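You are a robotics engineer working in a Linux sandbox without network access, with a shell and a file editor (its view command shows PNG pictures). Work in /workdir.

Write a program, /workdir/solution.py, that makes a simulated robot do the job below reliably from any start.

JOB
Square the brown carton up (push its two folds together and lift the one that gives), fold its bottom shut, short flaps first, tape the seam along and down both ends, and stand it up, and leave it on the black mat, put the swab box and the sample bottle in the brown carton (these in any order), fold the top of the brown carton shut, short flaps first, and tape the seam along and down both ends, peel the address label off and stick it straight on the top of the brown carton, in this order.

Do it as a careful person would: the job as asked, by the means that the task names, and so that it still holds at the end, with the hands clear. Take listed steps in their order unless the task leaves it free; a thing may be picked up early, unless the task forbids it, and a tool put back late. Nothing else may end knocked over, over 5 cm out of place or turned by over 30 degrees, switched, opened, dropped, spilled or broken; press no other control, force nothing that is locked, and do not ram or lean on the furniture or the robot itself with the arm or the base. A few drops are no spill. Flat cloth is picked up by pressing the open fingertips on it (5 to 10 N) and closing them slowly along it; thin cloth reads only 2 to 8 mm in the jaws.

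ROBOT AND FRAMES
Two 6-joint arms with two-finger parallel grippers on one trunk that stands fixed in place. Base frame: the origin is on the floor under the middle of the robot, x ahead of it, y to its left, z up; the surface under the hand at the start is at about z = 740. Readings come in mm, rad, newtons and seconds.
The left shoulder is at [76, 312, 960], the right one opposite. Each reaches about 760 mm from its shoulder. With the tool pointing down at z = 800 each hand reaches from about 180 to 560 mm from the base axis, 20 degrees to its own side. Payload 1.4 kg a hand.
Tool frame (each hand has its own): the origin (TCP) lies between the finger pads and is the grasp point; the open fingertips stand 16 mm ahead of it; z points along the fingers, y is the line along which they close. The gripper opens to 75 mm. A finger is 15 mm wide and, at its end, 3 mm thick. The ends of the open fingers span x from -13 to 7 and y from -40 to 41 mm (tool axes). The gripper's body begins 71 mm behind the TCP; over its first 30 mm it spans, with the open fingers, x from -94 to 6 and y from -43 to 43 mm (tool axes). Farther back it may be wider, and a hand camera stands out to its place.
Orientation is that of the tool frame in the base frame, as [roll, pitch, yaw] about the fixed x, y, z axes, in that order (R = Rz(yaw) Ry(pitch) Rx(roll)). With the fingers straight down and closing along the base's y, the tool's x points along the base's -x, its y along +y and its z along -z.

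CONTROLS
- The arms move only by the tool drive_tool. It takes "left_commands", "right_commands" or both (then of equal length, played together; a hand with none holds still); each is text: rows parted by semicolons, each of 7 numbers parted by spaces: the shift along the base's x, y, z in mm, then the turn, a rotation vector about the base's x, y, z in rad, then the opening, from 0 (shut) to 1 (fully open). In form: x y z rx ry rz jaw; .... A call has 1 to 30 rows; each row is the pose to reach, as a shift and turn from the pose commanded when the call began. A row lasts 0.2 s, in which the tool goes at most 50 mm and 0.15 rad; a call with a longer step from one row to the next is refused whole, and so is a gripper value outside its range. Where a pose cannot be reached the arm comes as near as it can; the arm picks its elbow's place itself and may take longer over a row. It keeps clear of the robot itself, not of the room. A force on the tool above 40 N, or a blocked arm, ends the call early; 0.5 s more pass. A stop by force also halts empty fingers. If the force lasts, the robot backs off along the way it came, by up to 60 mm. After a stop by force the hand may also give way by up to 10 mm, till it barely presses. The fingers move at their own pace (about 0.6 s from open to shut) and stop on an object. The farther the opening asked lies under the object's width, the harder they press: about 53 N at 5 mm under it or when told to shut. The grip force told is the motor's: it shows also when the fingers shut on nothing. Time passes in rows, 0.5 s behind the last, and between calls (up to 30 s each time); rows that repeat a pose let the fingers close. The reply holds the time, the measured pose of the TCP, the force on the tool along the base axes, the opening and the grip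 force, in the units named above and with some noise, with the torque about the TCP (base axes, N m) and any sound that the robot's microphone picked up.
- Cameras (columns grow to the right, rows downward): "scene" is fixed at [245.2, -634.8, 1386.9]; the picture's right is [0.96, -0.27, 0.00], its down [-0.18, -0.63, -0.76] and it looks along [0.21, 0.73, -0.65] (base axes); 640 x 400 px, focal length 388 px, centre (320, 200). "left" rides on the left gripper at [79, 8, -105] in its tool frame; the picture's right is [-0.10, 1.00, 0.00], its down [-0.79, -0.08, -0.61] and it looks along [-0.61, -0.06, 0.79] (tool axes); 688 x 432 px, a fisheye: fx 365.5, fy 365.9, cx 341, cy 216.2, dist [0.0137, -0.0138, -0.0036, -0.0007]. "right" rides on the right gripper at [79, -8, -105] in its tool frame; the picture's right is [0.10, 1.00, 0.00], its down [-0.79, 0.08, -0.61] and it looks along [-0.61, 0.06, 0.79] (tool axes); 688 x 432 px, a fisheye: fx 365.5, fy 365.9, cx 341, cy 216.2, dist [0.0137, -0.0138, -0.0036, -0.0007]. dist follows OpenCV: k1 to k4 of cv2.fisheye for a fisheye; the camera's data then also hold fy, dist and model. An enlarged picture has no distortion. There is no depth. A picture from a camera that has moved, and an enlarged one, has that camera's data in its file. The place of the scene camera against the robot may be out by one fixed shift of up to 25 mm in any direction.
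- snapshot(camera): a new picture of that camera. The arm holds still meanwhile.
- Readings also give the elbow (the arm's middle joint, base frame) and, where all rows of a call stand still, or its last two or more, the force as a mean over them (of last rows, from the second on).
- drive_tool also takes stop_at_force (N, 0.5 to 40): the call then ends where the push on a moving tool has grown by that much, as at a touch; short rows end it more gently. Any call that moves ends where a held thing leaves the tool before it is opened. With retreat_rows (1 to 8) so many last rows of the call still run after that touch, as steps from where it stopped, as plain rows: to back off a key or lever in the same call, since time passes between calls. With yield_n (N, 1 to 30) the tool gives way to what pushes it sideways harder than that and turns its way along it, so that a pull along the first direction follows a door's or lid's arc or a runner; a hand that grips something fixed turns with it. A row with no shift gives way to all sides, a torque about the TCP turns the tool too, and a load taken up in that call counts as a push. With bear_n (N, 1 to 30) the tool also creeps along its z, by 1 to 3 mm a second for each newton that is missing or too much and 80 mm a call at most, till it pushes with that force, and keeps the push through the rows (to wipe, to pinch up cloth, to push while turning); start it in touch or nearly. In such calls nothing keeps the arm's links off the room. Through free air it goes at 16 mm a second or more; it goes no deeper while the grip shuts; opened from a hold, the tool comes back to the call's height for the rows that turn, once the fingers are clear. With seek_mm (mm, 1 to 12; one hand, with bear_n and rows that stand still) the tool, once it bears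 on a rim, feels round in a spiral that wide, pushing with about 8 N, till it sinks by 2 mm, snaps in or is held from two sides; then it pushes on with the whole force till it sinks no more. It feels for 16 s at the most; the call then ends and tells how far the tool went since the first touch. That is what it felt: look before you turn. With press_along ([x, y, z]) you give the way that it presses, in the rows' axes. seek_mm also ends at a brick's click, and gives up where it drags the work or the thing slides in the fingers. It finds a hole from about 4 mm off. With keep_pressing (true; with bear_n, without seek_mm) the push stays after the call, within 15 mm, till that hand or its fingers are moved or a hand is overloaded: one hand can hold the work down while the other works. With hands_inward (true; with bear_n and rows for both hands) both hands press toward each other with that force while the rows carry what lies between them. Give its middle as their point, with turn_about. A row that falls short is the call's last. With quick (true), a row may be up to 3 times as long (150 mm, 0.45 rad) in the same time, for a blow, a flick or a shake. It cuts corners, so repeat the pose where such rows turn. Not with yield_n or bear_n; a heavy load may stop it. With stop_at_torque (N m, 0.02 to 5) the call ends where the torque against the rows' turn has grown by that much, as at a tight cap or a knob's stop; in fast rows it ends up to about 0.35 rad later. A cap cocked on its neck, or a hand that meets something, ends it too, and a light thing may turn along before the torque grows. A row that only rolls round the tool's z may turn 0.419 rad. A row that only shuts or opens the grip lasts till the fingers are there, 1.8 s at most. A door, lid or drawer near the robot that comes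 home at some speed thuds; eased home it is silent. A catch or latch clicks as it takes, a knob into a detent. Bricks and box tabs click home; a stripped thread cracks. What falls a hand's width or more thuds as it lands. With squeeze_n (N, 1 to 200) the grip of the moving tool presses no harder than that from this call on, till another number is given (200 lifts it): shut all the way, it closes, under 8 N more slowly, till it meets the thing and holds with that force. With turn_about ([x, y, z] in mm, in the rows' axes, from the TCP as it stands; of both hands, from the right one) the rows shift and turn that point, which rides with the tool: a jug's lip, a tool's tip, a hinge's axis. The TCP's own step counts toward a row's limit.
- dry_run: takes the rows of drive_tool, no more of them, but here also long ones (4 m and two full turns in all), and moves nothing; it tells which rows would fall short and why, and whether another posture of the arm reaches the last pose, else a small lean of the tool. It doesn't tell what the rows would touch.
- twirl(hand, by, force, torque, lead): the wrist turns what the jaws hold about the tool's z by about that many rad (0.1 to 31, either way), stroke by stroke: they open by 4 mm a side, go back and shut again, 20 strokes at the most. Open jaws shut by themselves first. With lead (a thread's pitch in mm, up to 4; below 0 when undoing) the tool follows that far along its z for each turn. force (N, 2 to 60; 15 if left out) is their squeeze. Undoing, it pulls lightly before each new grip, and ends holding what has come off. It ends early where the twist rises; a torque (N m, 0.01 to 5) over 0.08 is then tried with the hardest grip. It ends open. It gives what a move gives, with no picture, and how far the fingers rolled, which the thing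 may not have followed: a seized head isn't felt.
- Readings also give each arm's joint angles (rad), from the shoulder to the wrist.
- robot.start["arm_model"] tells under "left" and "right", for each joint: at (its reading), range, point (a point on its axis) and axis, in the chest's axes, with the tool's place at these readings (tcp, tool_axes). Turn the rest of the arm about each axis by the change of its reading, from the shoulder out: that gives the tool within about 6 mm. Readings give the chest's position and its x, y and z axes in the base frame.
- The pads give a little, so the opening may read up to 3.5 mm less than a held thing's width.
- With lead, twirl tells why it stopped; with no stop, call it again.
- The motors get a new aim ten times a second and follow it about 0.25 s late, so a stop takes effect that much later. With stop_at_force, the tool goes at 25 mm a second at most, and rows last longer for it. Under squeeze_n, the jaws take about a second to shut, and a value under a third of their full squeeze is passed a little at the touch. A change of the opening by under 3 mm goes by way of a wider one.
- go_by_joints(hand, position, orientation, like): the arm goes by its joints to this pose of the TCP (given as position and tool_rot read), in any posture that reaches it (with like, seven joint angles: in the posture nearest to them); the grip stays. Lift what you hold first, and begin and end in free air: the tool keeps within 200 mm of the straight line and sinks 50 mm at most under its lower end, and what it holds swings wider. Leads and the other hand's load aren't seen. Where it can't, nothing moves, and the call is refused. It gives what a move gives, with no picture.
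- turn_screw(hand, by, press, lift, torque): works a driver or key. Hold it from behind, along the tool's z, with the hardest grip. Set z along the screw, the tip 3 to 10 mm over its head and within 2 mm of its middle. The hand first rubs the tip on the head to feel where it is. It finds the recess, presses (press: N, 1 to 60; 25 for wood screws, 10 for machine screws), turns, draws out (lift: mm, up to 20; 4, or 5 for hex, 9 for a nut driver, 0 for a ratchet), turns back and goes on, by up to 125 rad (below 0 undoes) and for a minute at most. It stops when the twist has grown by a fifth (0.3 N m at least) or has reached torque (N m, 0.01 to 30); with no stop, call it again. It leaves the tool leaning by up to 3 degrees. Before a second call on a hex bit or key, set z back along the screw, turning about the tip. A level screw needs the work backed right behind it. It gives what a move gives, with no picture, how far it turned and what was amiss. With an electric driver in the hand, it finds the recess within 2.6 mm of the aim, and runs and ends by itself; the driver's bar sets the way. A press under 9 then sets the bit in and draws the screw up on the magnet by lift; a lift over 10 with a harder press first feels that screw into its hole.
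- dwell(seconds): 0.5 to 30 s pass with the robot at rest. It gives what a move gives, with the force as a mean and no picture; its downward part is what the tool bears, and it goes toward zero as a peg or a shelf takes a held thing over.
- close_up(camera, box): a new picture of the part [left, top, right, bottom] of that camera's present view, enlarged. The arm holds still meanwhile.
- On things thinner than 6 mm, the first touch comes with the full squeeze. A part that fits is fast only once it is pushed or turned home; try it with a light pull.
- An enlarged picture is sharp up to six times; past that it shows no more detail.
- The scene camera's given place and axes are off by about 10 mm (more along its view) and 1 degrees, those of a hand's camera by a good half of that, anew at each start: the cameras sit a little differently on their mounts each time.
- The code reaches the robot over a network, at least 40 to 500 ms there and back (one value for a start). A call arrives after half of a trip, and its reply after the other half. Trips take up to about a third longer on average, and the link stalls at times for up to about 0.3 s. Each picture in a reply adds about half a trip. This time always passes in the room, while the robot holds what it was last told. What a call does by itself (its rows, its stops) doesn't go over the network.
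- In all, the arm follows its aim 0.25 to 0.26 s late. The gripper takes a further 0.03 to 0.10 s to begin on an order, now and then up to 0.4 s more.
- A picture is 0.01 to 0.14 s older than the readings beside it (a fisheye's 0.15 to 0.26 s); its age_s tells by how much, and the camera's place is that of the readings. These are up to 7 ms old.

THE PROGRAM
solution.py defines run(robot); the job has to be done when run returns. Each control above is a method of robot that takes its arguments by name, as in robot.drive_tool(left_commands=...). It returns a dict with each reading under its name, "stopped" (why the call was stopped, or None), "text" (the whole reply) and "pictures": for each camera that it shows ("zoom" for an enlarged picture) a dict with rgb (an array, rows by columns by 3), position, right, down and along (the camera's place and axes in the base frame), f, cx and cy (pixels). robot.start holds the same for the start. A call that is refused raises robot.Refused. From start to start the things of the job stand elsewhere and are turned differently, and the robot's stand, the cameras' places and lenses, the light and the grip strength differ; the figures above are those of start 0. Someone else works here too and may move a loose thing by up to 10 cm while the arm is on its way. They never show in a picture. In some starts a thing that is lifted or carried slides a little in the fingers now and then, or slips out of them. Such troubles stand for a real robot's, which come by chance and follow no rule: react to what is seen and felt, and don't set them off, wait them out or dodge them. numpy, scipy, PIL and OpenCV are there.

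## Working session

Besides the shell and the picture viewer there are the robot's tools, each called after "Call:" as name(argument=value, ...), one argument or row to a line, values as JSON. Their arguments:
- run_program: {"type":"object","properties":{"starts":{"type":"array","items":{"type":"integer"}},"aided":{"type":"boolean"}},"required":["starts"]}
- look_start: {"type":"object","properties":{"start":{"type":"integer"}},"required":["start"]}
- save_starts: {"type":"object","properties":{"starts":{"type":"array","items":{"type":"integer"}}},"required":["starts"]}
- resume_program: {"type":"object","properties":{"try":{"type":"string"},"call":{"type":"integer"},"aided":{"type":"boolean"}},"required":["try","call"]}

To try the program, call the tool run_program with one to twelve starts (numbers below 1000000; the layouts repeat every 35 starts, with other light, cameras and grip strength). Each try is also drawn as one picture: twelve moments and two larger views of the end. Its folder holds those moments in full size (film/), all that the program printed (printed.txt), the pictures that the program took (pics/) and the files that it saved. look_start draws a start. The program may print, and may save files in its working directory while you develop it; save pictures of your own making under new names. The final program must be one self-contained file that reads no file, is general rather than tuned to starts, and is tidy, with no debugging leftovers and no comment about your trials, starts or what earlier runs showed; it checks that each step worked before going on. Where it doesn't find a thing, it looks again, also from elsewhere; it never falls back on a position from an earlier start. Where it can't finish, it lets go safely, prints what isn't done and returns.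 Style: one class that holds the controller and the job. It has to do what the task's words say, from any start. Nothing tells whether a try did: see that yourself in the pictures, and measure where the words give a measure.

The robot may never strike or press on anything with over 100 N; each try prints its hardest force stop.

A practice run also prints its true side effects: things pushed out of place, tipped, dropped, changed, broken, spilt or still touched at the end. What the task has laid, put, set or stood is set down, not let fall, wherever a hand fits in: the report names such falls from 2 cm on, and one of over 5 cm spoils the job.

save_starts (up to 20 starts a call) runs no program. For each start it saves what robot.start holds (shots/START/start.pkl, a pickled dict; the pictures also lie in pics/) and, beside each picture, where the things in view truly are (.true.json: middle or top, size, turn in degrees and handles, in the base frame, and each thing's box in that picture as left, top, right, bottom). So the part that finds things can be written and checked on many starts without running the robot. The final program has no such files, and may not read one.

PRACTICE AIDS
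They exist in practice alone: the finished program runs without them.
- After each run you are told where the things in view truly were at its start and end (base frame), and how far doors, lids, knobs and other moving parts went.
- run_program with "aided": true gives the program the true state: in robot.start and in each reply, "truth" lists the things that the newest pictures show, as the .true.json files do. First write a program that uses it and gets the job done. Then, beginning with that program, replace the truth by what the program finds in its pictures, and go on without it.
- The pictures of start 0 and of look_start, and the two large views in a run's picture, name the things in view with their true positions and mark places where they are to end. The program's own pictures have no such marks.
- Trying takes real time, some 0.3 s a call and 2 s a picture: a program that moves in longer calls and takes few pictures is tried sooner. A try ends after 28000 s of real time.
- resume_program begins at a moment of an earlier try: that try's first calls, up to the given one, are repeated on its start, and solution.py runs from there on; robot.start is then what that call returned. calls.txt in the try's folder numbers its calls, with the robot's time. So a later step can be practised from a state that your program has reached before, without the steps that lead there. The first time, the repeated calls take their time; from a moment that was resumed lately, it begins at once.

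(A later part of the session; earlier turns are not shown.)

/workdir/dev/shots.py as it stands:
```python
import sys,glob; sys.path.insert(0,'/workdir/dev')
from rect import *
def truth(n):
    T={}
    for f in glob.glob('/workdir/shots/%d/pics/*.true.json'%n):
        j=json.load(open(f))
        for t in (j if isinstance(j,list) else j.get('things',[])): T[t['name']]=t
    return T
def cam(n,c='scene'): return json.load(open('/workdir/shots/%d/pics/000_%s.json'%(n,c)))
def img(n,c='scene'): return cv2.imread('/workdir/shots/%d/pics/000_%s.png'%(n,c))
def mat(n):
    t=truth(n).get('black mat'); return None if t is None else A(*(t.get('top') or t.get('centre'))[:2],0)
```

```bash
cd /workdir && cat src/d6_load.py src/d7_label.py src/d9_work.py src/e_run.py src/hook.py dev/strip.py
```

```text
    # ------------------------------------------------------------------------- filling

    @staticmethod
    def stowing(name, place, pitch, low, high):
        """The way of the left hand with a thing, from above the carton's flaps down to its floor."""
        if name == "box":
            stages = ((6, 980, high), (14, 886, (low + high) / 2), (22, 826, low), (22, 786, low))
            return [on(place, vec(x, 1.2 * pitch, z + 0.1 * low), ry(-tilt) @ rz(-90) @ leaning(1, pitch, 0), point=ZERO)
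                    for x, z, tilt in stages]
        stages = ((-20, 1008, 1), (-28, 919, 0.5), (-35, 874, 0), (-35, 824, 0))
        return [on(place, vec(x, 0, z), leaning(1, pitch + share * (high - pitch), 0), point=ZERO)
                for x, z, share in stages]

    def stowing_leeway(self, name, *settings):
        return 4.5 * np.min([self.joints("left", target)[1] for target in self.stowing(name, *settings)], 0)

    def loading_site(self):
        """The free place on the mat, nearest to the taping site, where the left hand reaches down into the carton."""
        mat = self.places["mat"]

        def leeway(x, y, yaw):
            site = vec(x, y, yaw)
            overhang = np.maximum(mat[0] - 66 - x, y - mat[1] - 85)
            return np.min([self.site_leeway(site) - 5, self.stowing_leeway("box", site, 0, 18, 34), 25 - 0.6 * overhang,
                           self.stowing_leeway("bottle", site, 10, 0, 34)], 0)

        site, leeway = self.choose(leeway, self.places["carton"], (mat[0] - 90, mat[1] - 85, -12),
                                   (mat[0] + 66, mat[1] + 120, 8))
        self.trace("plan", site, leeway)
        return site

    def plan_grip(self, name, free):
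        """The left hand's grip on the box or the bottle, and its leeway; unless free, one that suits the carton."""
        place, (off, height) = self.places[name], HANDLES[name]
        toward = wrap(atan(place[1] - 300, place[0] - 60) - place[2])

        def grip(heading, pitch, lean, along):
            return vec(along * cos(heading), along * sin(heading), height), rz(heading) @ leaning(1, pitch, lean)

        def plan(heading, pitch, turn, lean, along):
            return self.choose(lambda *settings: self.grasp_leeway("left", name, place, *grip(*settings)),
                               (heading, pitch, 0, off), (heading - turn, 0, -lean, off - 1.8 * along),
                               (heading + turn, 60 if free else 12, lean, off + along), 12)

        if name == "bottle":
            plans = [plan(toward, 10, 100, 0, 0)]
        else:
            plans = [plan(heading, 0, 0, 16 * free, 26 * free)
                     for heading in sorted((0, 180), key=lambda heading: abs(wrap(heading - toward)))]
        settings, leeway = max(plans, key=lambda plan: min(plan[1], 10))
        self.trace("plan", name, free, settings, leeway)
        return grip(*settings), leeway

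    def fetch(self, *names):
        """Moves to a handier spot what stands on the mat, or cannot be gripped upright where it stands."""
        for name in names:
            self.find("left", name)
            on_mat = (2 * np.abs(self.places[name] - self.places["mat"])[:2] < MAT_SIZE).all()
            if on_mat or self.plan_grip(name, False)[1] < 3:
                self.pick("left", name, lambda: self.plan_grip(name, True)[0])
                self.put("left", self.near_spot())

    def inside(self, name):
        """Looks down into the carton; tells whether the thing's colour shows there."""
        place = self.places["carton"]
        view = self.look("left", at(place, 790 * Z), distance=(300, 400), steep=(76, 88))
        opening = project(view.eye, at(place, block(140, 200, BOTTOM, BOTTOM)[:4])).astype(np.int32)
        within = cv2.fillConvexPoly(np.zeros((HEIGHT, WIDTH), np.uint8), opening, 1) > 0
        count = (evidence(view, "green" if name == "box" else "shaded blue")[within] > 0).sum()
        self.trace("inside", [view], [("brown", TALL, 1)], place, count)
        return count > 150

    def stow(self, name):
        """Puts a thing down in the carton."""
        if name not in self.solids and self.inside(name):
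            return
        self.fetch(name)
        self.pick("left", name, lambda: self.plan_grip(name, False)[0])
        place, pitch = self.places["carton"], np.degrees(np.arcsin(-self.arms["left"].held[2][2, 0]))
        tilts, leeway = self.choose(lambda *tilts: self.stowing_leeway(name, place, pitch, *tilts),
                                    (10, 20), (8, 10), (22, 40))
        self.trace("plan", tilts, leeway)
        way = self.stowing(name, place, pitch, *tilts)
        self.travel("left", way[0])
        for target in way[:3]:
            self.reach(15, 3, left=target)
            self.trace("stow")
        self.lower("left", shifted(way[3], 2 * Z))
        self.trace("down", self.lag("left"))
        self.release("left", 0.72 if name == "box" else 0.66)
        self.move(15, 1, left=way[2::-1])
        self.trace("out")
        if not self.inside(name):
            raise RuntimeError("the %s is not in the carton" % name)

    def near_spot(self):
        """A free spot for what the left hand holds, where it can be taken again with an upright grip."""
        mat, (name, point, R) = self.places["mat"], self.arms["left"].held
        upright = rz(atan(R[1, 1], R[0, 1]) - 90) @ leaning(1, 8, 0)

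        def leeway(x, y, yaw):
            place = vec(x, y, yaw)
            return np.min([self.free_spot(name, place) - 10]
                          + [self.grasp_leeway("left", name, place, point, axes) for axes in (R, upright)], 0)

        spot, leeway = self.choose(leeway, (430, mat[1] + 305, 0), (280, mat[1] + 245, -180), (520, mat[1] + 340, 180))
        self.trace("plan", spot, leeway)
        return spot

    # ------------------------------------------------------------------------- labelling

    def peel(self):
        """Takes the label by the end that stands off its feeder, and draws it off upward.

        The shut fingers point at the feeder's edge, so that the label bends up there and is not kinked.
        """
        def stops(pitch, heading, across):
            x, z = -10 * sin(pitch), 10 * cos(pitch) + 2
            stages = ((-80, 70, 0.4), (-45, 15, 0.4), (-38, 0, 0.4), (x - 1, 1, 0.4), (x, z, 0.15), (x, z, 0),
                      (52, 113, 0), (15, 150, 0))
            return [on(self.places["label"], at(vec(FEEDER_EDGE, across, heading), vec(x, 0, 815 + z)),
                       rz(heading) @ leaning(1, pitch, 0) @ rz(-90), jaw) for x, z, jaw in stages]

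        self.park("right")
        for _ in range(4):
            settings, leeway = self.choose(lambda *settings: self.leeway({"left": stops(*settings)}, ["label"]),
                                           (58, 0, 0), (38, 0, -24), (66, 14, 0), 12)
            self.trace("plan", settings, leeway)
            self.travel("left", stops(*settings)[0], hold=1)
            if self.locate("left", "label"):
                break
        else:
            raise RuntimeError("the label does not stay in its place")
        way = stops(*settings)
        self.move(15, left=way[1])
        self.reach(10, left=way[2])
        self.reach(6, left=way[3])
        self.trace("at label")
        self.move(2, 1, left=way[4])
        self.trace("half")
        self.drive({"left": [self.arms["left"].ordered] * 4}, {"left": [0.1, 0.05, 0.02, 0]}, 4, squeeze_n=200)
        self.trace("shut")
        self.arms["left"].cargo = grid((-20, 20), [0], (35, 65, 95), [24])
        self.move(7, left=way[6:])
        self.trace("peeled")

    def see_label(self):
        """How the label hangs in the left hand, as the right camera sees it: its offset, its free length, its turn."""
        arm, pose = self.arms["left"], self.pose("left")
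        view = self.look("right", self.where("left", 125 * Z), distance=(250, 350), steep=(45, 75), inward=(55, 110))

        def corners(x):
            across, free, turn, droop = np.moveaxis(x[..., None], -2, 0)
            sheet = vec(np.array([-1, 1, 1, -1] * 2) * LABEL_SIZE[1] / 2, 0, free * np.array([0, 0, 1, 1] * 2))
            sheet = sheet @ back(rx(droop[..., 0]) @ ry(turn[..., 0])) + across[..., None] * X
            return pose.p + (TIP + sheet) @ pose.R.T

        found = climb(lambda x: cover(view, "white", project(view.eye, corners(x))[:, None]),
                      vec(0, 100, 0, 0), (40, 15, 25, 25), self.rng)[0]
        share = fill([view], [("white", corners(found), 1)], ZERO)[0]
        self.trace("held label", [view], [("white", corners(found), 1)], ZERO, found, share)
        if share < 0.6:
            arm.cargo = arm.cargo[:0]
            raise RuntimeError("the label is not in the hand")
        return found[:3]

    def pad(self, side, y, z=0, force=0):
        """Shut fingertips over the middle line of the carton's top."""
        return on(self.places["carton"], vec(0, y, TOP + z), leaning(side, 12, 40), 0, -force * Z)

    def stick(self):
        """Lowers the label on the top, free end first; the right hand presses that, and the left one slips off."""
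        place, R = self.places["carton"], rz(-90) @ leaning(1, 62, 0) @ rz(-90)
        hover = on(place, vec(0, 10, TOP + 100), R, 0)
        self.travel("left", hover)
        self.reach(left=hover)
        across, free, turn = self.see_label()

        def tips(z, out=0, jaw=0):
            y = np.sqrt(free ** 2 - min(z, 62) ** 2 * (out == 0)) - LABEL_SIZE[0] / 2 - 2 + out
            return on(place, vec(0, y, TOP + z), R @ ry(-turn), jaw, point=TIP + across * X)

        self.travel("right", self.pad(-1, -75, 70))
        self.reach(10, left=tips(78))
        self.move(5, 2, left=[tips(z) for z in (62, 48, 34, 20, 9)])
        self.trace("label down")
        self.reach(within=3, right=self.pad(-1, -28, 22))
        self.move(6, 3, right=[self.pad(-1, -28), self.pad(-1, -28, force=10)])
        self.release("left", 0.12)
        self.move(5, left=[tips(z, out, 0.12) for z, out in ((10, 14), (12, 29), (15, 49), (35, 74))])
        self.move(8, right=[self.pad(-1, -28), self.pad(-1, -28, 45)])
        self.trace("label free")

    def smooth(self):
        """Presses the label's middle, then wipes it toward both ends at once, so that the carton is not dragged."""
        self.bring(left=self.pad(1, 70, 45), right=self.pad(-1, -28, 45))
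        self.reach(within=3, right=self.pad(-1, 0, 15))
        self.move(5, right=[self.pad(-1, 0, z, force) for z, force in ((0, 0), (0, 10), (0, 10), (0, 0), (15, 0))])
        self.reach(within=3, **both(lambda side: self.pad(side, 20 * side, 15)))
        stroke = ((20, 0, 0), (20, 0, 8), (54, 0, 8), (54, 0, 0), (60, 45, 0))
        self.move(5, 1, **both(lambda side: [self.pad(side, y * side, z, force) for y, z, force in stroke]))

    def label_on_top(self):
        """Looks at the carton; gives the label's place in the carton's frame, or None if it is not on the top."""
        self.see_carton(SHUT)
        carton, shape = self.places["carton"], [("white", block(*LABEL_SIZE[::-1], TOP, TOP), 1)]
        place = self.fit(self.views, shape, carton, (50, 60, 40))[0]
        self.trace("label", self.views, shape, place, (place - carton) @ rz(carton[2]), fill(self.views, shape, place))
        off = (place - carton) @ rz(carton[2])
        return off if fill(self.views, shape, place)[0] > 0.6 and (np.abs(off[:2]) < (45, 60)).all() else None

    def label(self):
        left = self.arms["left"]
        if not len(left.cargo) and self.label_on_top() is None:
            self.peel()
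        if len(left.cargo):
            self.stick()
        self.smooth()
        off = self.label_on_top()
        if off is None or (np.abs(off) > (33, 44, 8)).any():
            raise RuntimeError("the label does not lie straight on the top")

    # ------------------------------------------------------------------------- the job

    def bring_to_taping_site(self):
        self.see_carton(TALL)
        self.slide(self.taping_site(), TALL)

    def settle_on_mat(self):
        """Slides the carton in if a corner stands over the mat's edge."""
        place, mat = self.places["carton"], self.places["mat"]
        if (np.abs(at(place, SHUT) - mat * (1, 1, 0))[:, :2] > np.array(MAT_SIZE) / 2 - 1).any():
            self.slide(mat + (place - mat).clip((-45, -65, 0), (45, 65, 0)), SHUT, (12, 12, 6))

    def close(self, top):
        if self.taped != top:
            self.fold_long(top)
            self.tape(top)
        self.check_tape(top)

    def steps(self):
        return [("survey the table", self.survey),
                ("bring the contents near", lambda: self.fetch(*HANDLES)),
                ("square the carton up", self.square),
                ("lay the tape gun ready", self.stage_gun),
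                ("stand the carton on end", self.stand),
                ("fold the short bottom flaps", lambda: self.fold_short(BOTTOM)),
                ("fold and tape the long bottom flaps", lambda: self.close(BOTTOM)),
                ("stand the carton up", self.turn_over),
                ("put the swab box in", lambda: self.stow("box")),
                ("put the sample bottle in", lambda: self.stow("bottle")),
                ("slide the carton back", self.bring_to_taping_site),
                ("fold the short top flaps", lambda: self.fold_short(TOP)),
                ("fold and tape the long top flaps", lambda: self.close(TOP)),
                ("leave the carton on the mat", self.settle_on_mat),
                ("stick the label on", self.label),
                ("put the tape gun back", self.return_gun)]

    def withdraw(self, hand):
        """Stops pressing, frees fingers that are shut on the carton and lifts the hand out of the things."""
        arm, pose = self.arms[hand], self.pose(hand)
        arm.goal, arm.force, arm.bias = arm.q, ZERO, np.zeros(6)
        if arm.held and arm.width < GRIPS[arm.held[0]][2][0] - 4:
            name, point, R = arm.held
            axes = pose.R @ R.T
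            self.places[name] = vec(*(pose.p - axes @ (point * (1, 1, 0)))[:2], atan(axes[1, 0], axes[0, 0]))
            self.release(hand, 0)
        elif not len(arm.cargo) and arm.jaw == 0 and arm.width > 2:
            self.release(hand, min(1, arm.width / 75 + 0.2))
        lifts = aim(pose.p + np.arange(0, 180, 15)[:, None] * Z, pose.R, point=ZERO)
        q, slack = self.joints(hand, lifts)
        enough = (self.room(hand, q, ignore=["arm"]) > 12) | np.r_[slack[1:] < 0, True]
        self.move(10, **{hand: aim(lifts.p[enough.argmax()], pose.R, point=ZERO)})

    def put_away(self, hand):
        """Sets what the hand holds down where it came from, and parks the arm."""
        arm = self.arms[hand]
        if arm.held:
            self.put(hand, self.places[arm.held[0]])
        self.park(hand)
        self.rest(hand)

    def recover(self):
        """Brings both arms to rest, clear of everything."""
        if "mat" in self.places:
            for _ in range(3):
                if all([self.attempt(lambda: action(hand)) for action in (self.withdraw, self.put_away) for hand in SIDES]):
                    break
        if "gun" in self.homes and not self.arms["right"].held:
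            self.attempt(lambda: self.find("right", "gun"))

    @staticmethod
    def attempt(action):
        try:
            action()
        except Exception as trouble:
            print("Trouble:", trouble)
            return False
        return True

    def give_up(self):
        """Leaves the label on its feeder and the gun in its place."""
        if len(self.arms["left"].cargo) and not self.arms["left"].held:
            self.travel("left", on(self.places["label"], vec(-50, -20, 880), leaning(1, 58, 0) @ rz(-90)))
            self.release("left", 0.5)
        if "gun" in self.homes and abs(wrap(self.places["gun"][2] - self.homes["gun"][2])) > 15:
            self.return_gun()

    def persist(self, step):
        """Each step looks at how things stand, so one that fails can be begun again once the hands are free."""
        for _ in range(5):
            if self.attempt(step):
                return True
            self.recover()
            if any(arm.held for arm in self.arms.values()):
                break
        return False

    def work(self):
        steps = self.steps()
        for number, (_, step) in enumerate(steps):
            if not self.persist(step):
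                self.attempt(self.give_up)
                print("Not done: " + "; ".join(name for name, _ in steps[number:]))
                break
        self.recover()


def run(robot):
    Packer(robot).work()
RESUME, FIRST, LAST = None, 0, 99
def _attempt(action):
    try: action()
    except Exception as e:
        print('TROUBLE', '<'.join(f.name for f in traceback.extract_tb(e.__traceback__)[:0:-1] if f.name not in ('<lambda>','go')), repr(e)[:150]); _attempt.n += 1
        if not isinstance(e, RuntimeError): print(*traceback.format_exc().splitlines()[-7:], sep='\n')
        return False
    return True
_attempt.n = 0
Packer.attempt = staticmethod(_attempt)
def run(robot):
    sys.stdout = open('log.txt', 'w', buffering=1); t0 = time.process_time()
    if RESUME: self = dload(robot, RESUME)
    else:
        self = Packer(robot); self.n = 0; self.T = {t['name']: t for t in robot.start.get('truth') or []}
        self.lensinfo = {h: {k: v for k, v in robot.start['pictures'][h].items() if k != 'rgb'} for h in SIDES}
    PREP
    def wrapped(k, name, step):
        def go():
            step(); dsave(self, 'step%d' % k); print('DONE', k, name, 'call', self.n, 'time', self.reply['time'])
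            if k == 0: surveyed(self)
        return name, go
    steps = [wrapped(k, *s) for k, s in enumerate(self.steps()) if FIRST <= k <= LAST]
    Packer.steps = lambda self: steps
    self.work()
    print('END calls', self.n, 'cpu %.0f' % (time.process_time() - t0), 'time', self.reply['time'], 'troubles', _attempt.n, 'MB', __import__('resource').getrusage(0).ru_maxrss // 1024)
def surveyed(self):
    V = self.views
    S = [(n, self.places[n]) for n in ('mat', 'flat', 'gun', 'box', 'bottle', 'label')]; draw(self, V, S, 'survey')
    if 'black mat' not in self.T: return
    o = ['mat' + fmt(self.places['mat'] - vec(*self.T['black mat']['top'][:2], 0)), 'flat' + fmt(self.places['flat'] - tplace(self, 'brown carton', (70, 0, 0), 90)), 'apex', *[fmt((a.apexes - project(a.mount, APEXES)).ravel()) if a.apexes is not None else None for a in self.arms.values()]]
    for n, tn, dy in (('gun', 'red tape gun', 0), ('box', 'swab box', 0), ('bottle', 'sample bottle', 0), ('label', 'address label', 90)):
        p = self.places[n]; e = p - tplace(self, tn, dyaw=dy); e[2] = wrap(e[2], 180 if n == 'box' else 360) * (n != 'bottle'); o.append(n + fmt(e))
    print(*o)
import ast, glob, re
src = ''.join(open(f).read() for f in sorted(glob.glob('/workdir/src/[a-e]*_*.py')))
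lines = src.split('\n'); drop = set()
for node in ast.walk(ast.parse(src)):
    if isinstance(node, (ast.Expr, ast.Assign)):
        text = lines[node.lineno - 1].strip()
        if text.startswith(('self.trace(', 'self.reply = ')) or text.endswith('# dev'): drop |= set(range(node.lineno, node.end_lineno + 1))
out = '\n'.join(l for k, l in enumerate(lines, 1) if k not in drop)
ast.parse(out); open('/workdir/solution.py', 'w').write(out)
```

```bash
cd /workdir && cat /tmp/t3.py; cat logs; cat dev/lay.py; cat dev/ld.py; cat src/z_dev.py | head -110; ls runs | tail -15
```

```text
exec(open("/workdir/dev/ld.py").read())
import re
names=['hand']*len(hand_balls(0))+['wrist']*2+['knuckle']*2+['fore%d'%i for i in range(6)]+['upper%d'%i for i in range(5)]+['foot']*2
def gaps(ql,qr,fl,fr):
    (a,ra),(b,rb)=arm_balls(forward(1,fl,ql),hand_balls(0)),arm_balls(forward(-1,fr,qr),hand_balls(.3))
    D=cdist(a,b)-ra[:,None]-rb; o=[]
    for k in np.argsort(D.ravel())[:3]:
        i,j=divmod(k,len(b)); o.append('%s%s-%s%s %.0f'%(names[i],i if names[i]=='hand' else '',names[j],j if names[j]=='hand' else '',D[i,j]))
    return o
for f in sorted(glob.glob('/workdir/runs/0[6-9]*/log.txt')):
    for l in open(f):
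        if 'would meet the other' in l:
            qs=[np.array(x.split(),float) for x in re.findall(r'\(([-\d. ]+)\)',l) if len(x.split())==6]
            if len(qs)<4: continue
            ps=sorted(glob.glob(f[:-7]+'step*.pkl'))
            o=''
            if ps:
                d=pickle.load(open(ps[-1],'rb')); o=gaps(qs[2],qs[3],d['arms']['left']['fix'],d['arms']['right']['fix'])[0]
            print(f[14:-8],l[3:15],re.search(r'short by \S+',l).group(0),gaps(qs[2],qs[3],NO_FIX,NO_FIX),'real',o)
print(hand_balls(0)[-8:], len(hand_balls(0)))
#!/bin/bash
# logs of the newest run's starts
N0=$(ls -d /workdir/runs/* | sort -V | tail -1 | sed 's/.*\///; s/_.*//'); N0=${R:-$N0}
for d in $(ls -d /workdir/runs/${N0}_* | sort -V); do echo "== ${d##*/}"; cat $d/log.txt | grep -E "${G:-.}" | sed -E 's/[BFLR]B[=~](89|90) ?//g; s/ t90//; s/LW~[0-9]+ ?//' | cut -c1-${W:-220} | tail -${N:-60}; done
exec(open("/workdir/dev/ld.py").read())
import json
def truth(n):
    T={}
    for f in sorted(glob.glob('/workdir/shots/%d/pics/*.true.json'%n)):
        j=json.load(open(f))
        for t in (j if isinstance(j,list) else j.get('things',[])): T[t['name']]=t
    return T
def lay(n):
    T=truth(n); P=Packer(Mock(n)); P.trace=lambda *a:None; P.n=0; P.T={}
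    M=T.get('black mat'); P.places['mat']=vec(*M['top'][:2],0); P.furnish()
    for k,tn,dy in (('gun','red tape gun',0),('box','swab box',0),('bottle','sample bottle',0),('label','address label',90)):
        t=T.get(tn)
        if t: P.note(k,vec(*t['centre'][:2],wrap(t['yaw']+dy) if k!='bottle' else 0))
        elif k=='gun': P.note(k,P.places['mat']+(29,-310,5))
    t=T.get('brown carton') or dict(centre=[M['top'][0]-5,M['top'][1]+70,0],yaw=-90); P.places['flat']=vec(*(np.array(t['centre'])+rz(t['yaw'])@vec(70,0,0))[:2],wrap(t['yaw']+90))
    P.homes={"gun":P.places["gun"]}; return P
if __name__=='__main__':
    for n in range(35):
        try: P=lay(n)
        except Exception as e: print(n,repr(e)); continue
        m=P.places['mat']; print(n,fmt(m[:2]),*[k[:3]+fmt(P.places[k]) for k in('flat','gun','box','bottle','label') if k in P.places])
import sys,glob; sys.path.insert(0,'/workdir/dev')
from mock import *
exec(''.join(open(f).read() for f in sorted(glob.glob('/workdir/src/[a-e]*_*.py')))+open('/workdir/src/z_dev.py').read())
Packer.call=_call
def views(run):
    V=pickle.load(open(glob.glob('/workdir/runs/%s*/views.pkl'%run)[0],'rb'))
    for v in V: v.rgb,v.red,v.yellow,v.light=(x.astype('f4') for x in (v.rgb,v.red,v.yellow,v.light))
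    return V


# ================================================================ DEV
import sys, pickle, time, traceback
np.set_printoptions(precision=1, suppress=True, linewidth=200)
_call = Packer.call
SHAPES['mat'] = [('dark', block(*MAT_SIZE, MAT_TOP, MAT_TOP), 1)]
def _dcall(self, control, **a):
    self.n += 1; q0 = [x.q for x in self.arms.values()]
    try: r = _call(self, control, **a)
    except Exception as e:
        print('   REFUSED', self.n, control, str(e)[:200]); raise
    for t in r.get('truth') or []: self.T[t['name']] = dict(t, n=self.n)
    known = ('stops so far', 'time', 'left_', 'right_', 'chest', 'left joints allow', 'right joints allow', 'taken')
    for l in r['text'].split('\n'):
        if l and not l.startswith(known) and 'times; it has' not in l and 'heard: rip' != l.strip(): print('   [%d] %s' % (self.n, l[:230]), *([fmt(x) for x in q0 + [a.q for a in self.arms.values()]] if not l.startswith('heard') else []))
    return r
Packer.call = _dcall
def rel(self, p):
    """true base position -> my frame"""
    M = self.T['black mat']['top']; p = np.array(p, float)
    return at(self.places['mat'], p - (M[0], M[1], 0))
def tplace(self, name, off=(0, 0, 0), dyaw=0):
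    t = self.T.get(name)
    if t is None or 'black mat' not in self.T: return np.full(3, np.nan)
    p = rel(self, np.array(t['centre']) + rz(t['yaw']) @ np.array(off, float))
    return vec(p[0], p[1], wrap(t['yaw'] + dyaw + self.places['mat'][2]))
def draw(self, views, shapes, name, scale=.5):
    ims = []
    for v in views:
        im = v.rgb[..., ::-1].clip(0, 255).astype('u1').copy(); im[v.hidden] = im[v.hidden] // 2 + np.array([40, 0, 40], 'u1')
        for shape, place in shapes:
            for k, c, w in (SHAPES[shape] if isinstance(shape, str) else shape):
                if w > 0: cv2.polylines(im, [cv2.convexHull(project(v.eye, at(place, c)).clip(-3e3, 3e3).round().astype('i4'))], True, (0, 255, 0), 1, cv2.LINE_AA)
        ims.append(cv2.resize(im[20:520, 60:940], None, fx=scale, fy=scale, interpolation=cv2.INTER_AREA))
    while len(ims) > 4 and len(ims) % 4: ims.append(ims[0] * 0)
    cv2.imwrite(name + '.jpg', np.vstack([np.hstack(ims[i:i + 4]) for i in range(0, len(ims), 4)]))
def dsave(self, name):
    d = {k: v for k, v in self.__dict__.items() if k not in ('robot', 'views')}
    d['arms'] = {h: {k: v for k, v in vars(a).items() if k != 'lens'} for h, a in self.arms.items()}
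    d['lensinfo'] = self.lensinfo
    pickle.dump(d, open(name + '.pkl', 'wb'))
def dload(robot, path):
    d = pickle.load(open(path, 'rb')); self = Packer.__new__(Packer); self.__dict__.update(d); self.robot = robot; self.taped = d.get('taped'); self.droop = d.get('droop', 0.)
    self.arms = {h: SimpleNamespace(**a) for h, a in d['arms'].items()}
    for h, p in d['lensinfo'].items():
        self.arms[h].lens = cv2.fisheye.initUndistortRectifyMap(np.array([[p['f'], 0, p['cx']], [0, p['fy'], p['cy']], [0, 0, 1]]), np.array(p['dist'], float), np.eye(3), np.array([[FOCAL, 0, MIDDLE[0]], [0, FOCAL, MIDDLE[1]], [0, 0, 1]]), (WIDTH, HEIGHT), cv2.CV_32FC1)
    return self
def cstate(self):
    o = []
    for n, t in sorted(self.T.items()):
        if n.startswith('brown carton ') and 'now' in t and n.split()[2] + n.split()[3] != 'rightwall' and n.split()[2] + n.split()[3] != 'backwall' and (abs(t['now']) > 2.5):
            o.append(''.join(x[0] for x in n.split()[2:4]).upper() + ('=' if t.get('n') == self.n else '~') + '%d' % t['now'])
    t = self.T.get('address label')
    if t and t.get('n') == self.n and 'gun' in self.places and self.n > 300 and len(self.arms['left'].cargo) + (abs(t['centre'][2] - 815) > 1): o = ['L', fmt(rel(self, t['centre'])), 'y%d t%d' % (t['yaw'], t['tilt']), fmt(t['foot_top_z'])]
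    t = self.T.get('red tape gun')
    if t and t.get('n') == self.n and t['centre'][2] > 800: o.insert(0, 'G%s y%d t%d' % (fmt(rel(self, t['centre'])), t['yaw'], t['tilt']))
    t = self.T.get('brown carton')
    return ('C%s%s y%d t%d ' % ('=' if t.get('n') == self.n else '~', rel(self, t['centre']).round().astype(int), t['yaw'], t['tilt']) if t else '') + ' '.join(o)
def fmt(x):
    if isinstance(x, (np.ndarray, list, tuple)): return '(' + ' '.join(fmt(y) for y in x) + ')'
    return '%.0f' % x if isinstance(x, (float, np.floating)) and abs(x) > 3 else '%.1f' % x if isinstance(x, (float, np.floating)) else str(x)
def keep(self, tag, views, place):
    V = [dict(hand=v.hand, eye=v.eye, png=cv2.imencode('.jpg', v.rgb.clip(0, 255).astype('u1'), [1, 97, 7, 0x111111])[1], hidden=np.packbits(v.hidden),
              off=[float(np.median((t - u)[200:300, 400:600])) for t, u in zip(tones_of(v.rgb.astype('f4')), v.tones.astype('f4'))]) for v in views]
    T = {n: (t, rel(self, t.get('centre') or t.get('top'))) for n, t in self.T.items() if 'black mat' in self.T and (t.get('centre') or t.get('top'))}
    pickle.dump(dict(V=V, T=T, place=place, n=self.n, mat=self.places['mat']), open('k%02d_%s.pkl' % (self.sheet, tag.replace(' ', '_')), 'wb'))
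def tones_of(rgb):
    tone = np.log(cv2.GaussianBlur(rgb, (0, 0), 0.9) + 2); return tone[..., 0] - tone[..., 1], tone[..., 1] - tone[..., 2], tone.mean(2)
def unkeep(path):
    d = pickle.load(open(path, 'rb')); V = []
    for v in d['V']:
        rgb = cv2.imdecode(v['png'], 1).astype('f4'); r, y, l = (t - np.float32(o) for t, o in zip(tones_of(rgb), v['off']))
        V.append(SimpleNamespace(hand=v['hand'], eye=v['eye'], rgb=rgb.astype('u1'), tones=np.array([r, y, l], 'f2'), hidden=np.unpackbits(v['hidden']).reshape(HEIGHT, WIDTH) > 0, maps={}, sums={}))
    d['V'] = V; return SimpleNamespace(**d)
def trace(self, tag, *a):
    if a and isinstance(a[0], list) and isinstance(a[0][0], SimpleNamespace):
        self.sheet = getattr(self, 'sheet', 0) + 1
        draw(self, a[0], [(a[1], a[2]), ('mat', self.places['mat'])], 'v%02d_%s' % (self.sheet, tag.replace(' ', '_'))); keep(self, tag, a[0], a[2]); a = a[2:]
        print(self.n, tag, *map(fmt, a), cstate(self) if 'black mat' in self.T else ''); return
    if tag in ('site', 'drag', 'plan'): print(self.n, tag, *map(fmt, a)); return
    print(self.n, tag, *map(fmt, a), *('%s%s F%s' % (h[0], fmt(self.where(h)), fmt(np.round(self.reply[h + '_ft_force']).astype(int))) for h in SIDES), cstate(self) if 'black mat' in self.T else '')
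Packer.trace = trace
_move = Packer.move
FINE = False
def _dmove(self, speed=30, hold=0, **ways):
    if not FINE: return _move(self, speed, hold, **ways)
    ways = {h: w if isinstance(w, list) else [w] for h, w in ways.items()}; heard = ''
    for k in range(max(map(len, ways.values()))):
        heard += _move(self, speed, hold, **{h: w[min(k, len(w) - 1)] for h, w in ways.items()}); self.trace('  fine')
    return heard
Packer.move = _dmove
_travel = Packer.travel
PATHS = False
def _dtravel(self, hand, *a, **k):
    marks = _travel(self, hand, *a, **k)
    if PATHS:
        print(self.n, 'travel', hand, 'lag', fmt(self.lag(hand)), 'F', fmt(np.array(self.reply[hand + '_ft_force'])), cstate(self))
        for p, q in zip(marks, marks[1:]):
            Q = np.linspace(p, q, 9); pose = self.pose(hand, Q); print('     ', fmt(q), fmt((pose.p + pose.R @ TIP)[[4, 8]]), fmt(self.room(hand, Q)))
    return marks
Packer.travel = _dtravel
096_start21
097_start21
098_start6
099_start24
099_start25
099_start26
099_start27
099_start28
099_start29
099_start30
099_start31
099_start32
099_start33
099_start34
099_start6
```

```bash
cd /workdir && G='TROUBLE|END|Not done' W=230 N=14 ./logs | grep -v hardest | sed 's/C[=~].*//'
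```

```text
== 099_start6
END calls 519 cpu 71 time 1241.3 troubles 0 MB 281
== 099_start24
TROUBLE drive<move<_dmove<play<open_tube<square RuntimeError('a move was cut short: stopped in row 15 (right hand): the force on the tool passed its limit at 40 N (the readings are from after the st
TROUBLE drive<move<_dmove<reach<carry<stand RuntimeError('a move was cut short: stopped in row 4 (right hand): the arm was blocked; the commanded pose is now the measured one')
TROUBLE drive<move<_dmove<hold_down<tape_down<tape<close RuntimeError('a move was cut short: out of reach')
TROUBLE drive<move<_dmove<withdraw RuntimeError('a move was cut short: out of reach')
END calls 622 cpu 79 time 1356.5 troubles 4 MB 325
== 099_start25
END calls 609 cpu 70 time 1455.8 troubles 0 MB 281
== 099_start26
TROUBLE drive<move<_dmove<reach<pick<stow RuntimeError('a move was cut short: stopped in row 2 (left hand): the force on the tool passed its limit at 44 N (the readings are from after the stop
END calls 584 cpu 86 time 1233.9 troubles 1 MB 281
== 099_start27
END calls 523 cpu 63 time 1074.6 troubles 0 MB 320
== 099_start28
TROUBLE drive<move<_dmove<hold_down<tape_down<tape<close RuntimeError('a move was cut short: out of reach')
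TROUBLE drive<move<_dmove<withdraw RuntimeError('a move was cut short: out of reach')
TROUBLE drive<travel<_dtravel<hold_down<tape_down<tape<close RuntimeError('a move was cut short: out of reach')
TROUBLE drive<move<_dmove<withdraw RuntimeError('a move was cut short: out of reach')
TROUBLE drive<move<_dmove<hold_down<tape_down<tape<close RuntimeError('a move was cut short: out of reach')
TROUBLE drive<move<_dmove<withdraw RuntimeError('a move was cut short: out of reach')
TROUBLE drive<move<_dmove<hold_down<tape_down<tape<close RuntimeError('a move was cut short: out of reach')
END calls 811 cpu 114 time 1856.8 troubles 7 MB 279
== 099_start29
END calls 528 cpu 70 time 1121.1 troubles 0 MB 277
== 099_start30
TROUBLE drive<travel<_dtravel<take_gun<tape<close RuntimeError('a move was cut short: stopped in row 16 (right hand): the held thing left the tool; the commanded pose is now the measured one')
TROUBLE move<_dmove<reach<pick<stage_gun<take_gun<tape<close RuntimeError('the right hand cannot reach [ 584. -498.  766.]')
TROUBLE pick<stage_gun<take_gun<tape<close RuntimeError('there is no room to grip the gun')
TROUBLE pick<stage_gun<take_gun<tape<close RuntimeError('there is no room to grip the gun')
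TROUBLE pick<stage_gun<take_gun<tape<close RuntimeError('there is no room to grip the gun')
TROUBLE pick<return_gun<give_up RuntimeError('there is no room to grip the gun')
Not done: fold and tape the long bottom flaps; stand the carton up; put the swab box in; put the sample bottle in; slide the carton back; fold the short top flaps; fold and tape the long top flaps; leave the carton on the mat; sti
END calls 232 cpu 38 time 469.6 troubles 6 MB 288
== 099_start31
TROUBLE drive<travel<_dtravel<peer<look<views_of<see_tube<square RuntimeError('a move was cut short: stopped in row 13 (left hand): the arm was blocked (hand on something outside); the commanded pose is now the meas
TROUBLE drive<move<_dmove<pick<stow RuntimeError('a move was cut short: stopped in row 3 (left hand): the held thing left the tool; the commanded pose is now the measured one')
TROUBLE travel<_dtravel<take_gun<tape<close RuntimeError('the right hand cannot reach its next pose')
TROUBLE travel<_dtravel<take_gun<tape<close RuntimeError('the right hand cannot reach its next pose')
TROUBLE travel<_dtravel<take_gun<tape<close RuntimeError('the right hand cannot reach its next pose')
TROUBLE travel<_dtravel<take_gun<tape<close RuntimeError('the right hand cannot reach its next pose')
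TROUBLE travel<_dtravel<take_gun<tape<close RuntimeError('the right hand cannot reach its next pose')
TROUBLE pick<return_gun<give_up RuntimeError('there is no room to grip the gun')
Not done: fold and tape the long top flaps; leave the carton on the mat; stick the label on; put the tape gun back
END calls 686 cpu 90 time 1417.4 troubles 8 MB 278
== 099_start32
TROUBLE drive<travel<_dtravel<hold_down<tape_down<tape<close RuntimeError('a move was cut short: out of reach')
TROUBLE drive<move<_dmove<withdraw RuntimeError('a move was cut short: out of reach')
END calls 581 cpu 70 time 1329.7 troubles 2 MB 281
== 099_start33
END calls 500 cpu 56 time 1062.4 troubles 0 MB 278
== 099_start34
TROUBLE move<_dmove<play<open_tube<square RuntimeError('the right hand cannot reach [444.  49. 865.]')
TROUBLE drive<travel<_dtravel<peer<look<views_of<see_tube<square RuntimeError('a move was cut short: stopped in row 14 (left hand): the arm was blocked (forearm on something outside); the commanded pose is now the m
TROUBLE drive<travel<_dtravel<park<put_away RuntimeError('a move was cut short: stopped in row 3 (left hand): the arm was blocked; the commanded pose is now the measured one')
TROUBLE check_tape<close RuntimeError('the tape does not cover the seam and both ends')
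END calls 621 cpu 69 time 1395.7 troubles 4 MB 323
```

```bash
cd /workdir && python3 /tmp/t3.py | tail -22; for s in 24 28 32; do echo == $s; grep -B7 -m2 'would meet' runs/099_start$s/log.txt | cut -c1-250 | sed 's/C[=~].*//'; done
```

```text
071_start3 [304] right  short by 17.0 ['hand28-knuckle 18', 'hand27-knuckle 26', 'hand10-knuckle 32'] real hand28-knuckle 12
082_start0 [557] left h short by 14.0 ['hand18-knuckle 21', 'hand17-knuckle 22', 'hand21-knuckle 22'] real hand35-knuckle 22
098_start6 [444] left h short by 9.0 ['hand44-upper4 53', 'hand44-upper3 54', 'hand44-fore0 55'] real 
099_start24 [234] left h short by 13.0 ['hand44-hand44 24', 'fore2-fore4 27', 'fore2-fore5 28'] real hand44-hand44 25
099_start24 [236] right  short by 3.0 ['fore1-knuckle 21', 'upper3-wrist 27', 'fore2-knuckle 32'] real fore1-knuckle 22
099_start28 [229] left h short by 8.0 ['fore1-knuckle 15', 'fore2-knuckle 23', 'hand44-hand44 27'] real fore1-knuckle 31
099_start28 [231] right  short by 9.0 ['fore1-knuckle 17', 'upper4-knuckle 28', 'upper3-wrist 29'] real fore1-knuckle 33
099_start28 [294] left h short by 6.0 ['fore1-knuckle 27', 'upper3-wrist 33', 'upper4-knuckle 34'] real upper3-knuckle 41
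099_start28 [296] right  short by 12.0 ['upper3-knuckle 25', 'upper3-wrist 25', 'fore1-knuckle 26'] real upper3-knuckle 32
099_start28 [359] left h short by 6.0 ['fore1-knuckle 29', 'fore2-knuckle 34', 'upper3-knuckle 39'] real fore1-knuckle 45
099_start28 [361] right  short by 10.0 ['fore1-knuckle 30', 'fore2-knuckle 37', 'upper3-knuckle 39'] real fore1-knuckle 46
099_start28 [424] left h short by 9.0 ['fore1-knuckle 21', 'fore2-knuckle 29', 'upper3-knuckle 32'] real fore1-knuckle 37
099_start32 [201] left h short by 11.0 ['upper3-knuckle 24', 'upper2-wrist 27', 'upper2-fore5 35'] real upper3-knuckle 52
099_start32 [203] right  short by 13.0 ['upper3-knuckle 26', 'upper2-wrist 28', 'upper2-fore5 35'] real upper3-knuckle 54
[[  -4.   27.  -76.   17.]
 [ -40.    0. -110.   30.]
 [ -40.    0. -145.   30.]
 [ -78.    0. -100.   16.]
 [  10.    0. -125.    9.]
 [  35.    0. -125.    9.]
 [  60.    0. -125.    9.]
 [  93.    0. -122.   18.]] 45
== 24
225 roll 32 928 106 (-4 -9 2.1) heard: rip l(239 387 1016) F(1 0 0) r(452 33 1121) F(0 -2 2) 
226 roll 62 928 120 (-6 -9 1.9) heard: rip l(239 387 1016) F(0 0 1) r(443 106 1114) F(-1 -2 4) 
227 roll 92 928 130 (-5 -4 1.9) heard: rip l(239 387 1016) F(1 1 0) r(434 162 1102) F(-1 -4 5) 
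228 roll 94 934 135 (-2.2 17 -6)  l(239 387 1016) F(1 1 1) r(431 171 1099) F(0 -1 -4) 
229 roll 126 934 140 (-2.4 5 -4)  l(239 387 1016) F(1 -1 0) r(427 228 1086) F(-2 -4 -4) 
230 roll 126 906 140 (-1.0 3 -1.5)  l(239 387 1016) F(0 1 1) r(426 231 1056) F(0 1 -3) 
230 plan 140 (-23 27 -34 30 9) 9
   [234] left hand out of reach, approached as far as the arm can: row 10 (row 10: the arm would meet the other arm; short by 13.0 mm and 0.052 rad) (-43 23 78 49 6 -2.4) (71 58 50 -19 -64 -48) (-43 23 90 37 6 -2.5) (71 58 50 -19 -64 -48)
TROUBLE drive<move<_dmove<hold_down<tape_down<tape<close RuntimeError('a move was cut short: out of reach')
   [236] right hand out of reach, approached as far as the arm can: row 1 (row 1: the arm would meet the other arm; short by 3.0 mm and 0.0 rad) (-42 23 78 53 6 -2.5) (71 58 50 -19 -64 -48) (-42 23 78 53 6 -2.5) (71 57 49 -18 -64 -48)
== 28
220 roll 32 928 106 (-5 -10 -2.5) heard: rip l(251 380 1016) F(1 0 1) r(479 5 1126) F(-1 -3 4) 
221 roll 62 928 120 (-8 -5 -2.4) heard: rip l(251 380 1016) F(0 0 1) r(472 76 1119) F(-1 -3 4) 
222 roll 92 928 130 (-7 -2.6 -2.2) heard: rip l(251 380 1016) F(0 0 1) r(466 135 1106) F(-1 -3 5) 
223 roll 94 934 135 (-1.6 17 -8)  l(251 380 1016) F(0 1 0) r(461 145 1101) F(2 3 -2) 
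224 roll 126 934 140 (-2.5 4 -3)  l(251 380 1016) F(0 1 1) r(458 202 1087) F(0 -5 -5) 
225 roll 126 906 145 (0.6 2.4 -1.8)  l(251 380 1016) F(1 0 1) r(454 217 1045) F(4 8 -4) 
225 plan 145 (-19 34 -43 31 -12) 14
   [229] left hand out of reach, approached as far as the arm can: row 6 (row 6: the arm would meet the other arm; short by 8.0 mm and 0.0 rad) (-37 29 70 51 0.4 -9) (69 59 50 -23 -58 -54) (-37 29 79 42 0.4 -9) (69 59 50 -23 -58 -54)
TROUBLE drive<move<_dmove<hold_down<tape_down<tape<close RuntimeError('a move was cut short: out of reach')
   [231] right hand out of reach, approached as far as the arm can: row 1 (row 1: the arm would meet the other arm; short by 9.0 mm and 0.0 rad) (-37 29 69 51 0.4 -9) (69 59 50 -23 -58 -54) (-37 29 69 51 0.4 -9) (69 59 49 -23 -58 -55)
== 32
195 roll 32 928 106 (-5 -9 1.0) heard: rip l(270 389 1020) F(0 1 0) r(478 -24 1122) F(-1 -3 3) 
196 roll 62 928 120 (-6 -7 1.0) heard: rip l(270 389 1020) F(0 0 1) r(472 49 1115) F(0 -2 4) 
197 roll 92 928 130 (-6 -4 1.4) heard: rip l(270 389 1020) F(1 1 0) r(467 106 1104) F(0 -1 5) 
198 roll 94 934 135 (-2.1 17 -7)  l(270 389 1020) F(1 -1 0) r(463 116 1100) F(-1 -4 -4) 
199 roll 126 934 140 (-1.2 4 -4)  l(269 389 1020) F(0 0 0) r(458 173 1087) F(-2 -4 -4) 
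200 roll 126 906 160 (0.2 4 -5)  l(269 389 1020) F(0 0 1) r(454 218 1008) F(-1 -4 -4) 
200 plan 160 (-0.5 1.0 -39 36 2.3) 35
   [201] left hand out of reach, approached as far as the arm can: row 22 (row 22: the arm would meet the other arm; short by 11.0 mm and 0.017 rad) (25 -15 105 78 -0.2 0.1) (71 64 53 -30 -62 -71) (-41 37 56 56 6 -7) (71 64 53 -30 -62 -71)
TROUBLE drive<travel<_dtravel<hold_down<tape_down<tape<close RuntimeError('a move was cut short: out of reach')
   [203] right hand out of reach, approached as far as the arm can: row 1 (row 1: the arm would meet the other arm; short by 13.0 mm and 0.0 rad) (-42 37 56 56 6 -7) (71 64 53 -30 -62 -71) (-42 37 56 56 6 -7) (71 64 53 -30 -62 -71)
```

```bash
cd /workdir && for s in 24 31 34; do echo == $s; sed -n '/DONE 1 /,/DONE 2 /p' runs/099_start$s/log.txt | cut -c1-260 | grep -v '^[0-9]* near' | head -32; done
```

```text
== 24
DONE 1 bring the contents near call 59 time 109.7
63 lying_tube (395 94 -8) 2.5 C=[395  95 744] y-98 t0 
63 site (380 60 0.1 -24 5 28 25) 20 (395 94 -8) 14
68 floor -15 14 (17 28) (0.0 2.0) (7436 7479) l(393 217 742) F(1 0 9) r(339 -163 742) F(-2 -5 12) C=[395  95 744] y-98 t0 
74 touch 336 l(393 195 745) F(1 10 0) r(348 -138 751) F(-2 -9 0) C=[395  97 745] y-98 t0 
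75 lift l(391 186 786) F(2 23 2) r(351 -136 754) F(-4 -22 1) C=[395  95 764] y-97 t12 LW=14
76 rock 321 0.3 l(395 195 746) F(3 10 -3) r(352 -112 830) F(-2 -11 4) C=[396  96 744] y-98 t0 LW=36
77 arc 50 2.7 l(395 196 745) F(3 7 -2) r(355 -88 856) F(-2 -7 5) C=[396  96 745] y-98 t1 LW=51
78 arc 70 2.2 l(395 198 745) F(1 4 -2) r(361 -43 881) F(-3 -5 6) C=[396  96 745] y-98 t1 LW=73
79 arc 90 19 l(396 199 745) F(3 7 -2) r(364 -16 886) F(-3 -10 13) C=[396  96 745] y-98 t1 LW=84
80 arc 110 56 l(401 210 744) F(1 18 0) r(364 0.6 882) F(-3 -15 28) C=[398  94 744] y-99 t0 LW=90
   [81] stopped in row 15 (right hand): the force on the tool passed its limit at 40 N (the readings are from after the stop); the commanded pose is now the measured one (-7 32 120 12 -16 1.5) (44 33 80 57 -11 51) (-8 23 117 19 -13 -2.3) (46 36 75 57 -10 53)
TROUBLE drive<move<_dmove<play<open_tube<square RuntimeError('a move was cut short: stopped in row 15 (right hand): the force on the tool passed its limit at 40 N (the readings are from after the st
89 lying_tube (402 94 -10) 86 C=[400  92 744] y-101 t0 LW=84
DONE 2 square the carton up call 89 time 174.8
== 31
DONE 1 bring the contents near call 46 time 95.0
50 lying_tube (315 65 0.5) 3 C=[313  64 744] y-89 t0 
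50 site (356 131 -0.7 -34 9 28 27) 3 (315 65 0.5) -15
50 drag (315 -5 0.5) (354 61 -0.3) 9 12
59 lying_tube (348 125 -0.0) 1.4 C=[346 125 744] y-90 t0 
59 site (357 132 -0.4 -19 7 26 25) 2.3 (348 125 -0.0) -2.2
59 drag (348 55 -0.0) (355 62 -0.6) 10 12
68 lying_tube (346 128 0.2) 0.0 C=[345 128 744] y-90 t0 
68 site (358 130 0.4 -12 8 27 24) 2.7 (346 128 0.2) -5
68 drag (347 58 0.2) (344 59 2.8) 8 16
77 lying_tube (345 128 1.1) 2.7 C=[346 128 744] y-89 t0 
77 site (352 131 0.0 -8 8 30 26) 0.5 (345 128 1.1) -9
77 drag (347 58 1.1) (352 63 -0.9) 11 12
86 lying_tube (347 127 -0.3) 1.0 C=[347 128 744] y-90 t0 
86 site (355 129 -0.5 -20 9 26 24) 2.8 (347 127 -0.3) -4
86 drag (347 57 -0.3) (356 57 -1.0) 10 12
95 lying_tube (348 130 1.6) 0.7 C=[347 128 744] y-90 t0 
95 site (358 132 -0.4 -11 8 26 24) 2.7 (348 130 1.6) -8
95 drag (350 61 1.6) (361 56 2.2) 11 12
104 lying_tube (348 130 -0.9) 2.3 C=[348 128 744] y-90 t0 
104 site (357 129 -0.4 -13 9 28 23) 5 (348 130 -0.9) -5
104 drag (347 60 -0.9) (354 53 1.5) 10 12
113 lying_tube (349 127 0.9) 0.0 C=[348 128 744] y-90 t0 
113 site (359 127 0.4 -25 10 25 22) 5 (349 127 0.9) -5
113 drag (350 57 0.9) (358 58 0.5) 10 12
122 lying_tube (349 129 1.3) 0.0 C=[349 127 744] y-90 t0 
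122 site (356 131 -0.1 -14 8 31 26) 0.9 (349 129 1.3) -6
126 floor -1.7 2.4 (30 27) (2.0 0.0) (7457 7484) l(346 250 743) F(-1 0 10) r(353 -133 743) F(-2 -2 10) C=[349 127 744] y-90 t0 
132 touch 339 l(343 229 749) F(-2 10 0) r(355 -110 751) F(-1 -10 0) C=[349 130 744] y-89 t0 
133 lift l(343 222 790) F(0 23 2) r(357 -106 753) F(1 -24 -3) C=[349 129 764] y-88 t12 LW=14
134 rock 323 -1.3 l(343 230 749) F(-1 9 0) r(354 -83 830) F(5 -8 3) C=[349 130 744] y-89 t0 LW=36
135 arc 50 -1.4 l(343 231 749) F(0 6 -2) r(354 -57 857) F(-1 -8 5) C=[349 129 744] y-89 t0 LW=52
== 34
DONE 1 bring the contents near call 55 time 111.6
59 lying_tube (530 136 -8) 2.1 C=[528 134 744] y-97 t0 
59 site (458 88 -13 -15 0.3 30 25) 21 (530 136 -8) 1.1
59 drag (520 67 -8) (439 20 -14) 10 12
68 lying_tube (455 86 -12) 2.0 C~[453  86 744] y-101 t0 
68 site (447 92 -13 -7 0.0 26 27) 21 (455 86 -12) 14
74 floor -3 1.1 (30 28) (0.0 2.0) (7411 7479) l(480 207 740) F(-4 0 5) r(400 -172 740) F(-1 0 7) C~[453  86 744] y-101 t0 
80 touch 335 l(471 182 744) F(5 11 2) r(406 -147 751) F(-3 -9 0) C~[453  86 744] y-101 t0 
81 lift l(469 174 784) F(6 24 2) r(407 -143 753) F(-5 -22 -2) C~[453  86 744] y-101 t0 LW=13
82 rock 320 -0.7 l(470 183 744) F(0 10 -2) r(413 -119 830) F(0 -9 4) C~[453  86 744] y-101 t0 LW=37
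83 arc 50 -0.1 l(471 184 744) F(-2 5 -2) r(418 -95 856) F(0 -6 6) C~[453  86 744] y-101 t0 LW=53
84 arc 70 -0.2 l(472 184 744) F(-2 4 -1) r(427 -52 879) F(-5 -5 3) C~[453  86 744] y-101 t0 LW=74
85 arc 90 -1.3 l(471 184 744) F(2 2 -2) r(437 -4 886) F(-4 -3 2) C~[453  86 744] y-101 t0 LW=95
86 arc 110 8 l(471 185 745) F(2 5 -2) r(439 28 872) F(-6 -10 0) C~[453  86 744] y-101 t0 LT=4 LW=122
TROUBLE move<_dmove<play<open_tube<square RuntimeError('the right hand cannot reach [444.  49. 865.]')
94 lying_tube (450 84 -11) 78 C=[447  82 744] y-99 t0 LW=75
100 arc 90 -15 l(461 175 753) F(4 1 -1) r(430 -10 880) F(-8 -6 0) C=[447  71 745] y-99 t1 LW=99
101 arc 110 2.2 l(464 179 750) F(2 6 -1) r(432 20 868) F(-5 -9 0) C=[438  41 751] y-102 t4 LW=126
103 over l(466 182 796) F(4 12 -7) r(434 31 870) F(-4 -15 17) C=[437  57 772] y-102 t17 LT=3 LW=135
104 off l(467 198 745) F(-5 0 1) r(420 -37 885) F(3 3 8) C=[435  52 744] y-103 t0 LW=96
   [105] the left forearm leant on something, up to 41 N (-2.3 59 71 50 -29 9) (29 41 67 60 10 40) (12 48 86 66 -55 -23) (29 41 67 60 11 40)
   [105] hardest press of base, trunk or arm so far: 34 N (-2.3 59 71 50 -29 9) (29 41 67 60 10 40) (12 48 86 66 -55 -23) (29 41 67 60 11 40)
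   [105] stopped in row 14 (left hand): the arm was blocked (forearm on something outside); the commanded pose is now the measured one (-2.3 59 71 50 -29 9) (29 41 67 60 10 40) (12 48 86 66 -55 -23) (29 41 67 60 11 40)
TROUBLE drive<travel<_dtravel<peer<look<views_of<see_tube<square RuntimeError('a move was cut short: stopped in row 14 (left hand): the arm was blocked (forearm on something outside); the commanded pose is now the m
   [106] the left forearm leant on something, up to 13 N (12 48 86 66 -55 -23) (29 41 67 60 11 40) (12 48 86 66 -56 -23) (29 41 68 60 11 40)
   [106] hardest press of base, trunk or arm so far: 34 N (12 48 86 66 -55 -23) (29 41 67 60 11 40) (12 48 86 66 -56 -23) (29 41 68 60 11 40)
   [107] the left forearm leant on something, up to 13 N (12 48 86 66 -56 -23) (29 41 68 60 11 40) (12 48 86 66 -56 -23) (29 40 65 63 13 41)
   [107] hardest press of base, trunk or arm so far: 34 N (12 48 86 66 -56 -23) (29 41 68 60 11 40) (12 48 86 66 -56 -23) (29 40 65 63 13 41)
   [108] the left forearm leant on something, up to 14 N (12 48 86 66 -56 -23) (29 40 65 63 13 41) (12 46 87 68 -54 -22) (29 40 65 63 13 41)
   [108] hardest press of base, trunk or arm so far: 34 N (12 48 86 66 -56 -23) (29 40 65 63 13 41) (12 46 87 68 -54 -22) (29 40 65 63 13 41)
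   [108] stopped in row 3 (left hand): the arm was blocked; the commanded pose is now the measured one (12 48 86 66 -56 -23) (29 40 65 63 13 41) (12 46 87 68 -54 -22) (29 40 65 63 13 41)
TROUBLE drive<travel<_dtravel<park<put_away RuntimeError('a move was cut short: stopped in row 3 (left hand): the arm was blocked; the commanded pose is now the measured one')
```

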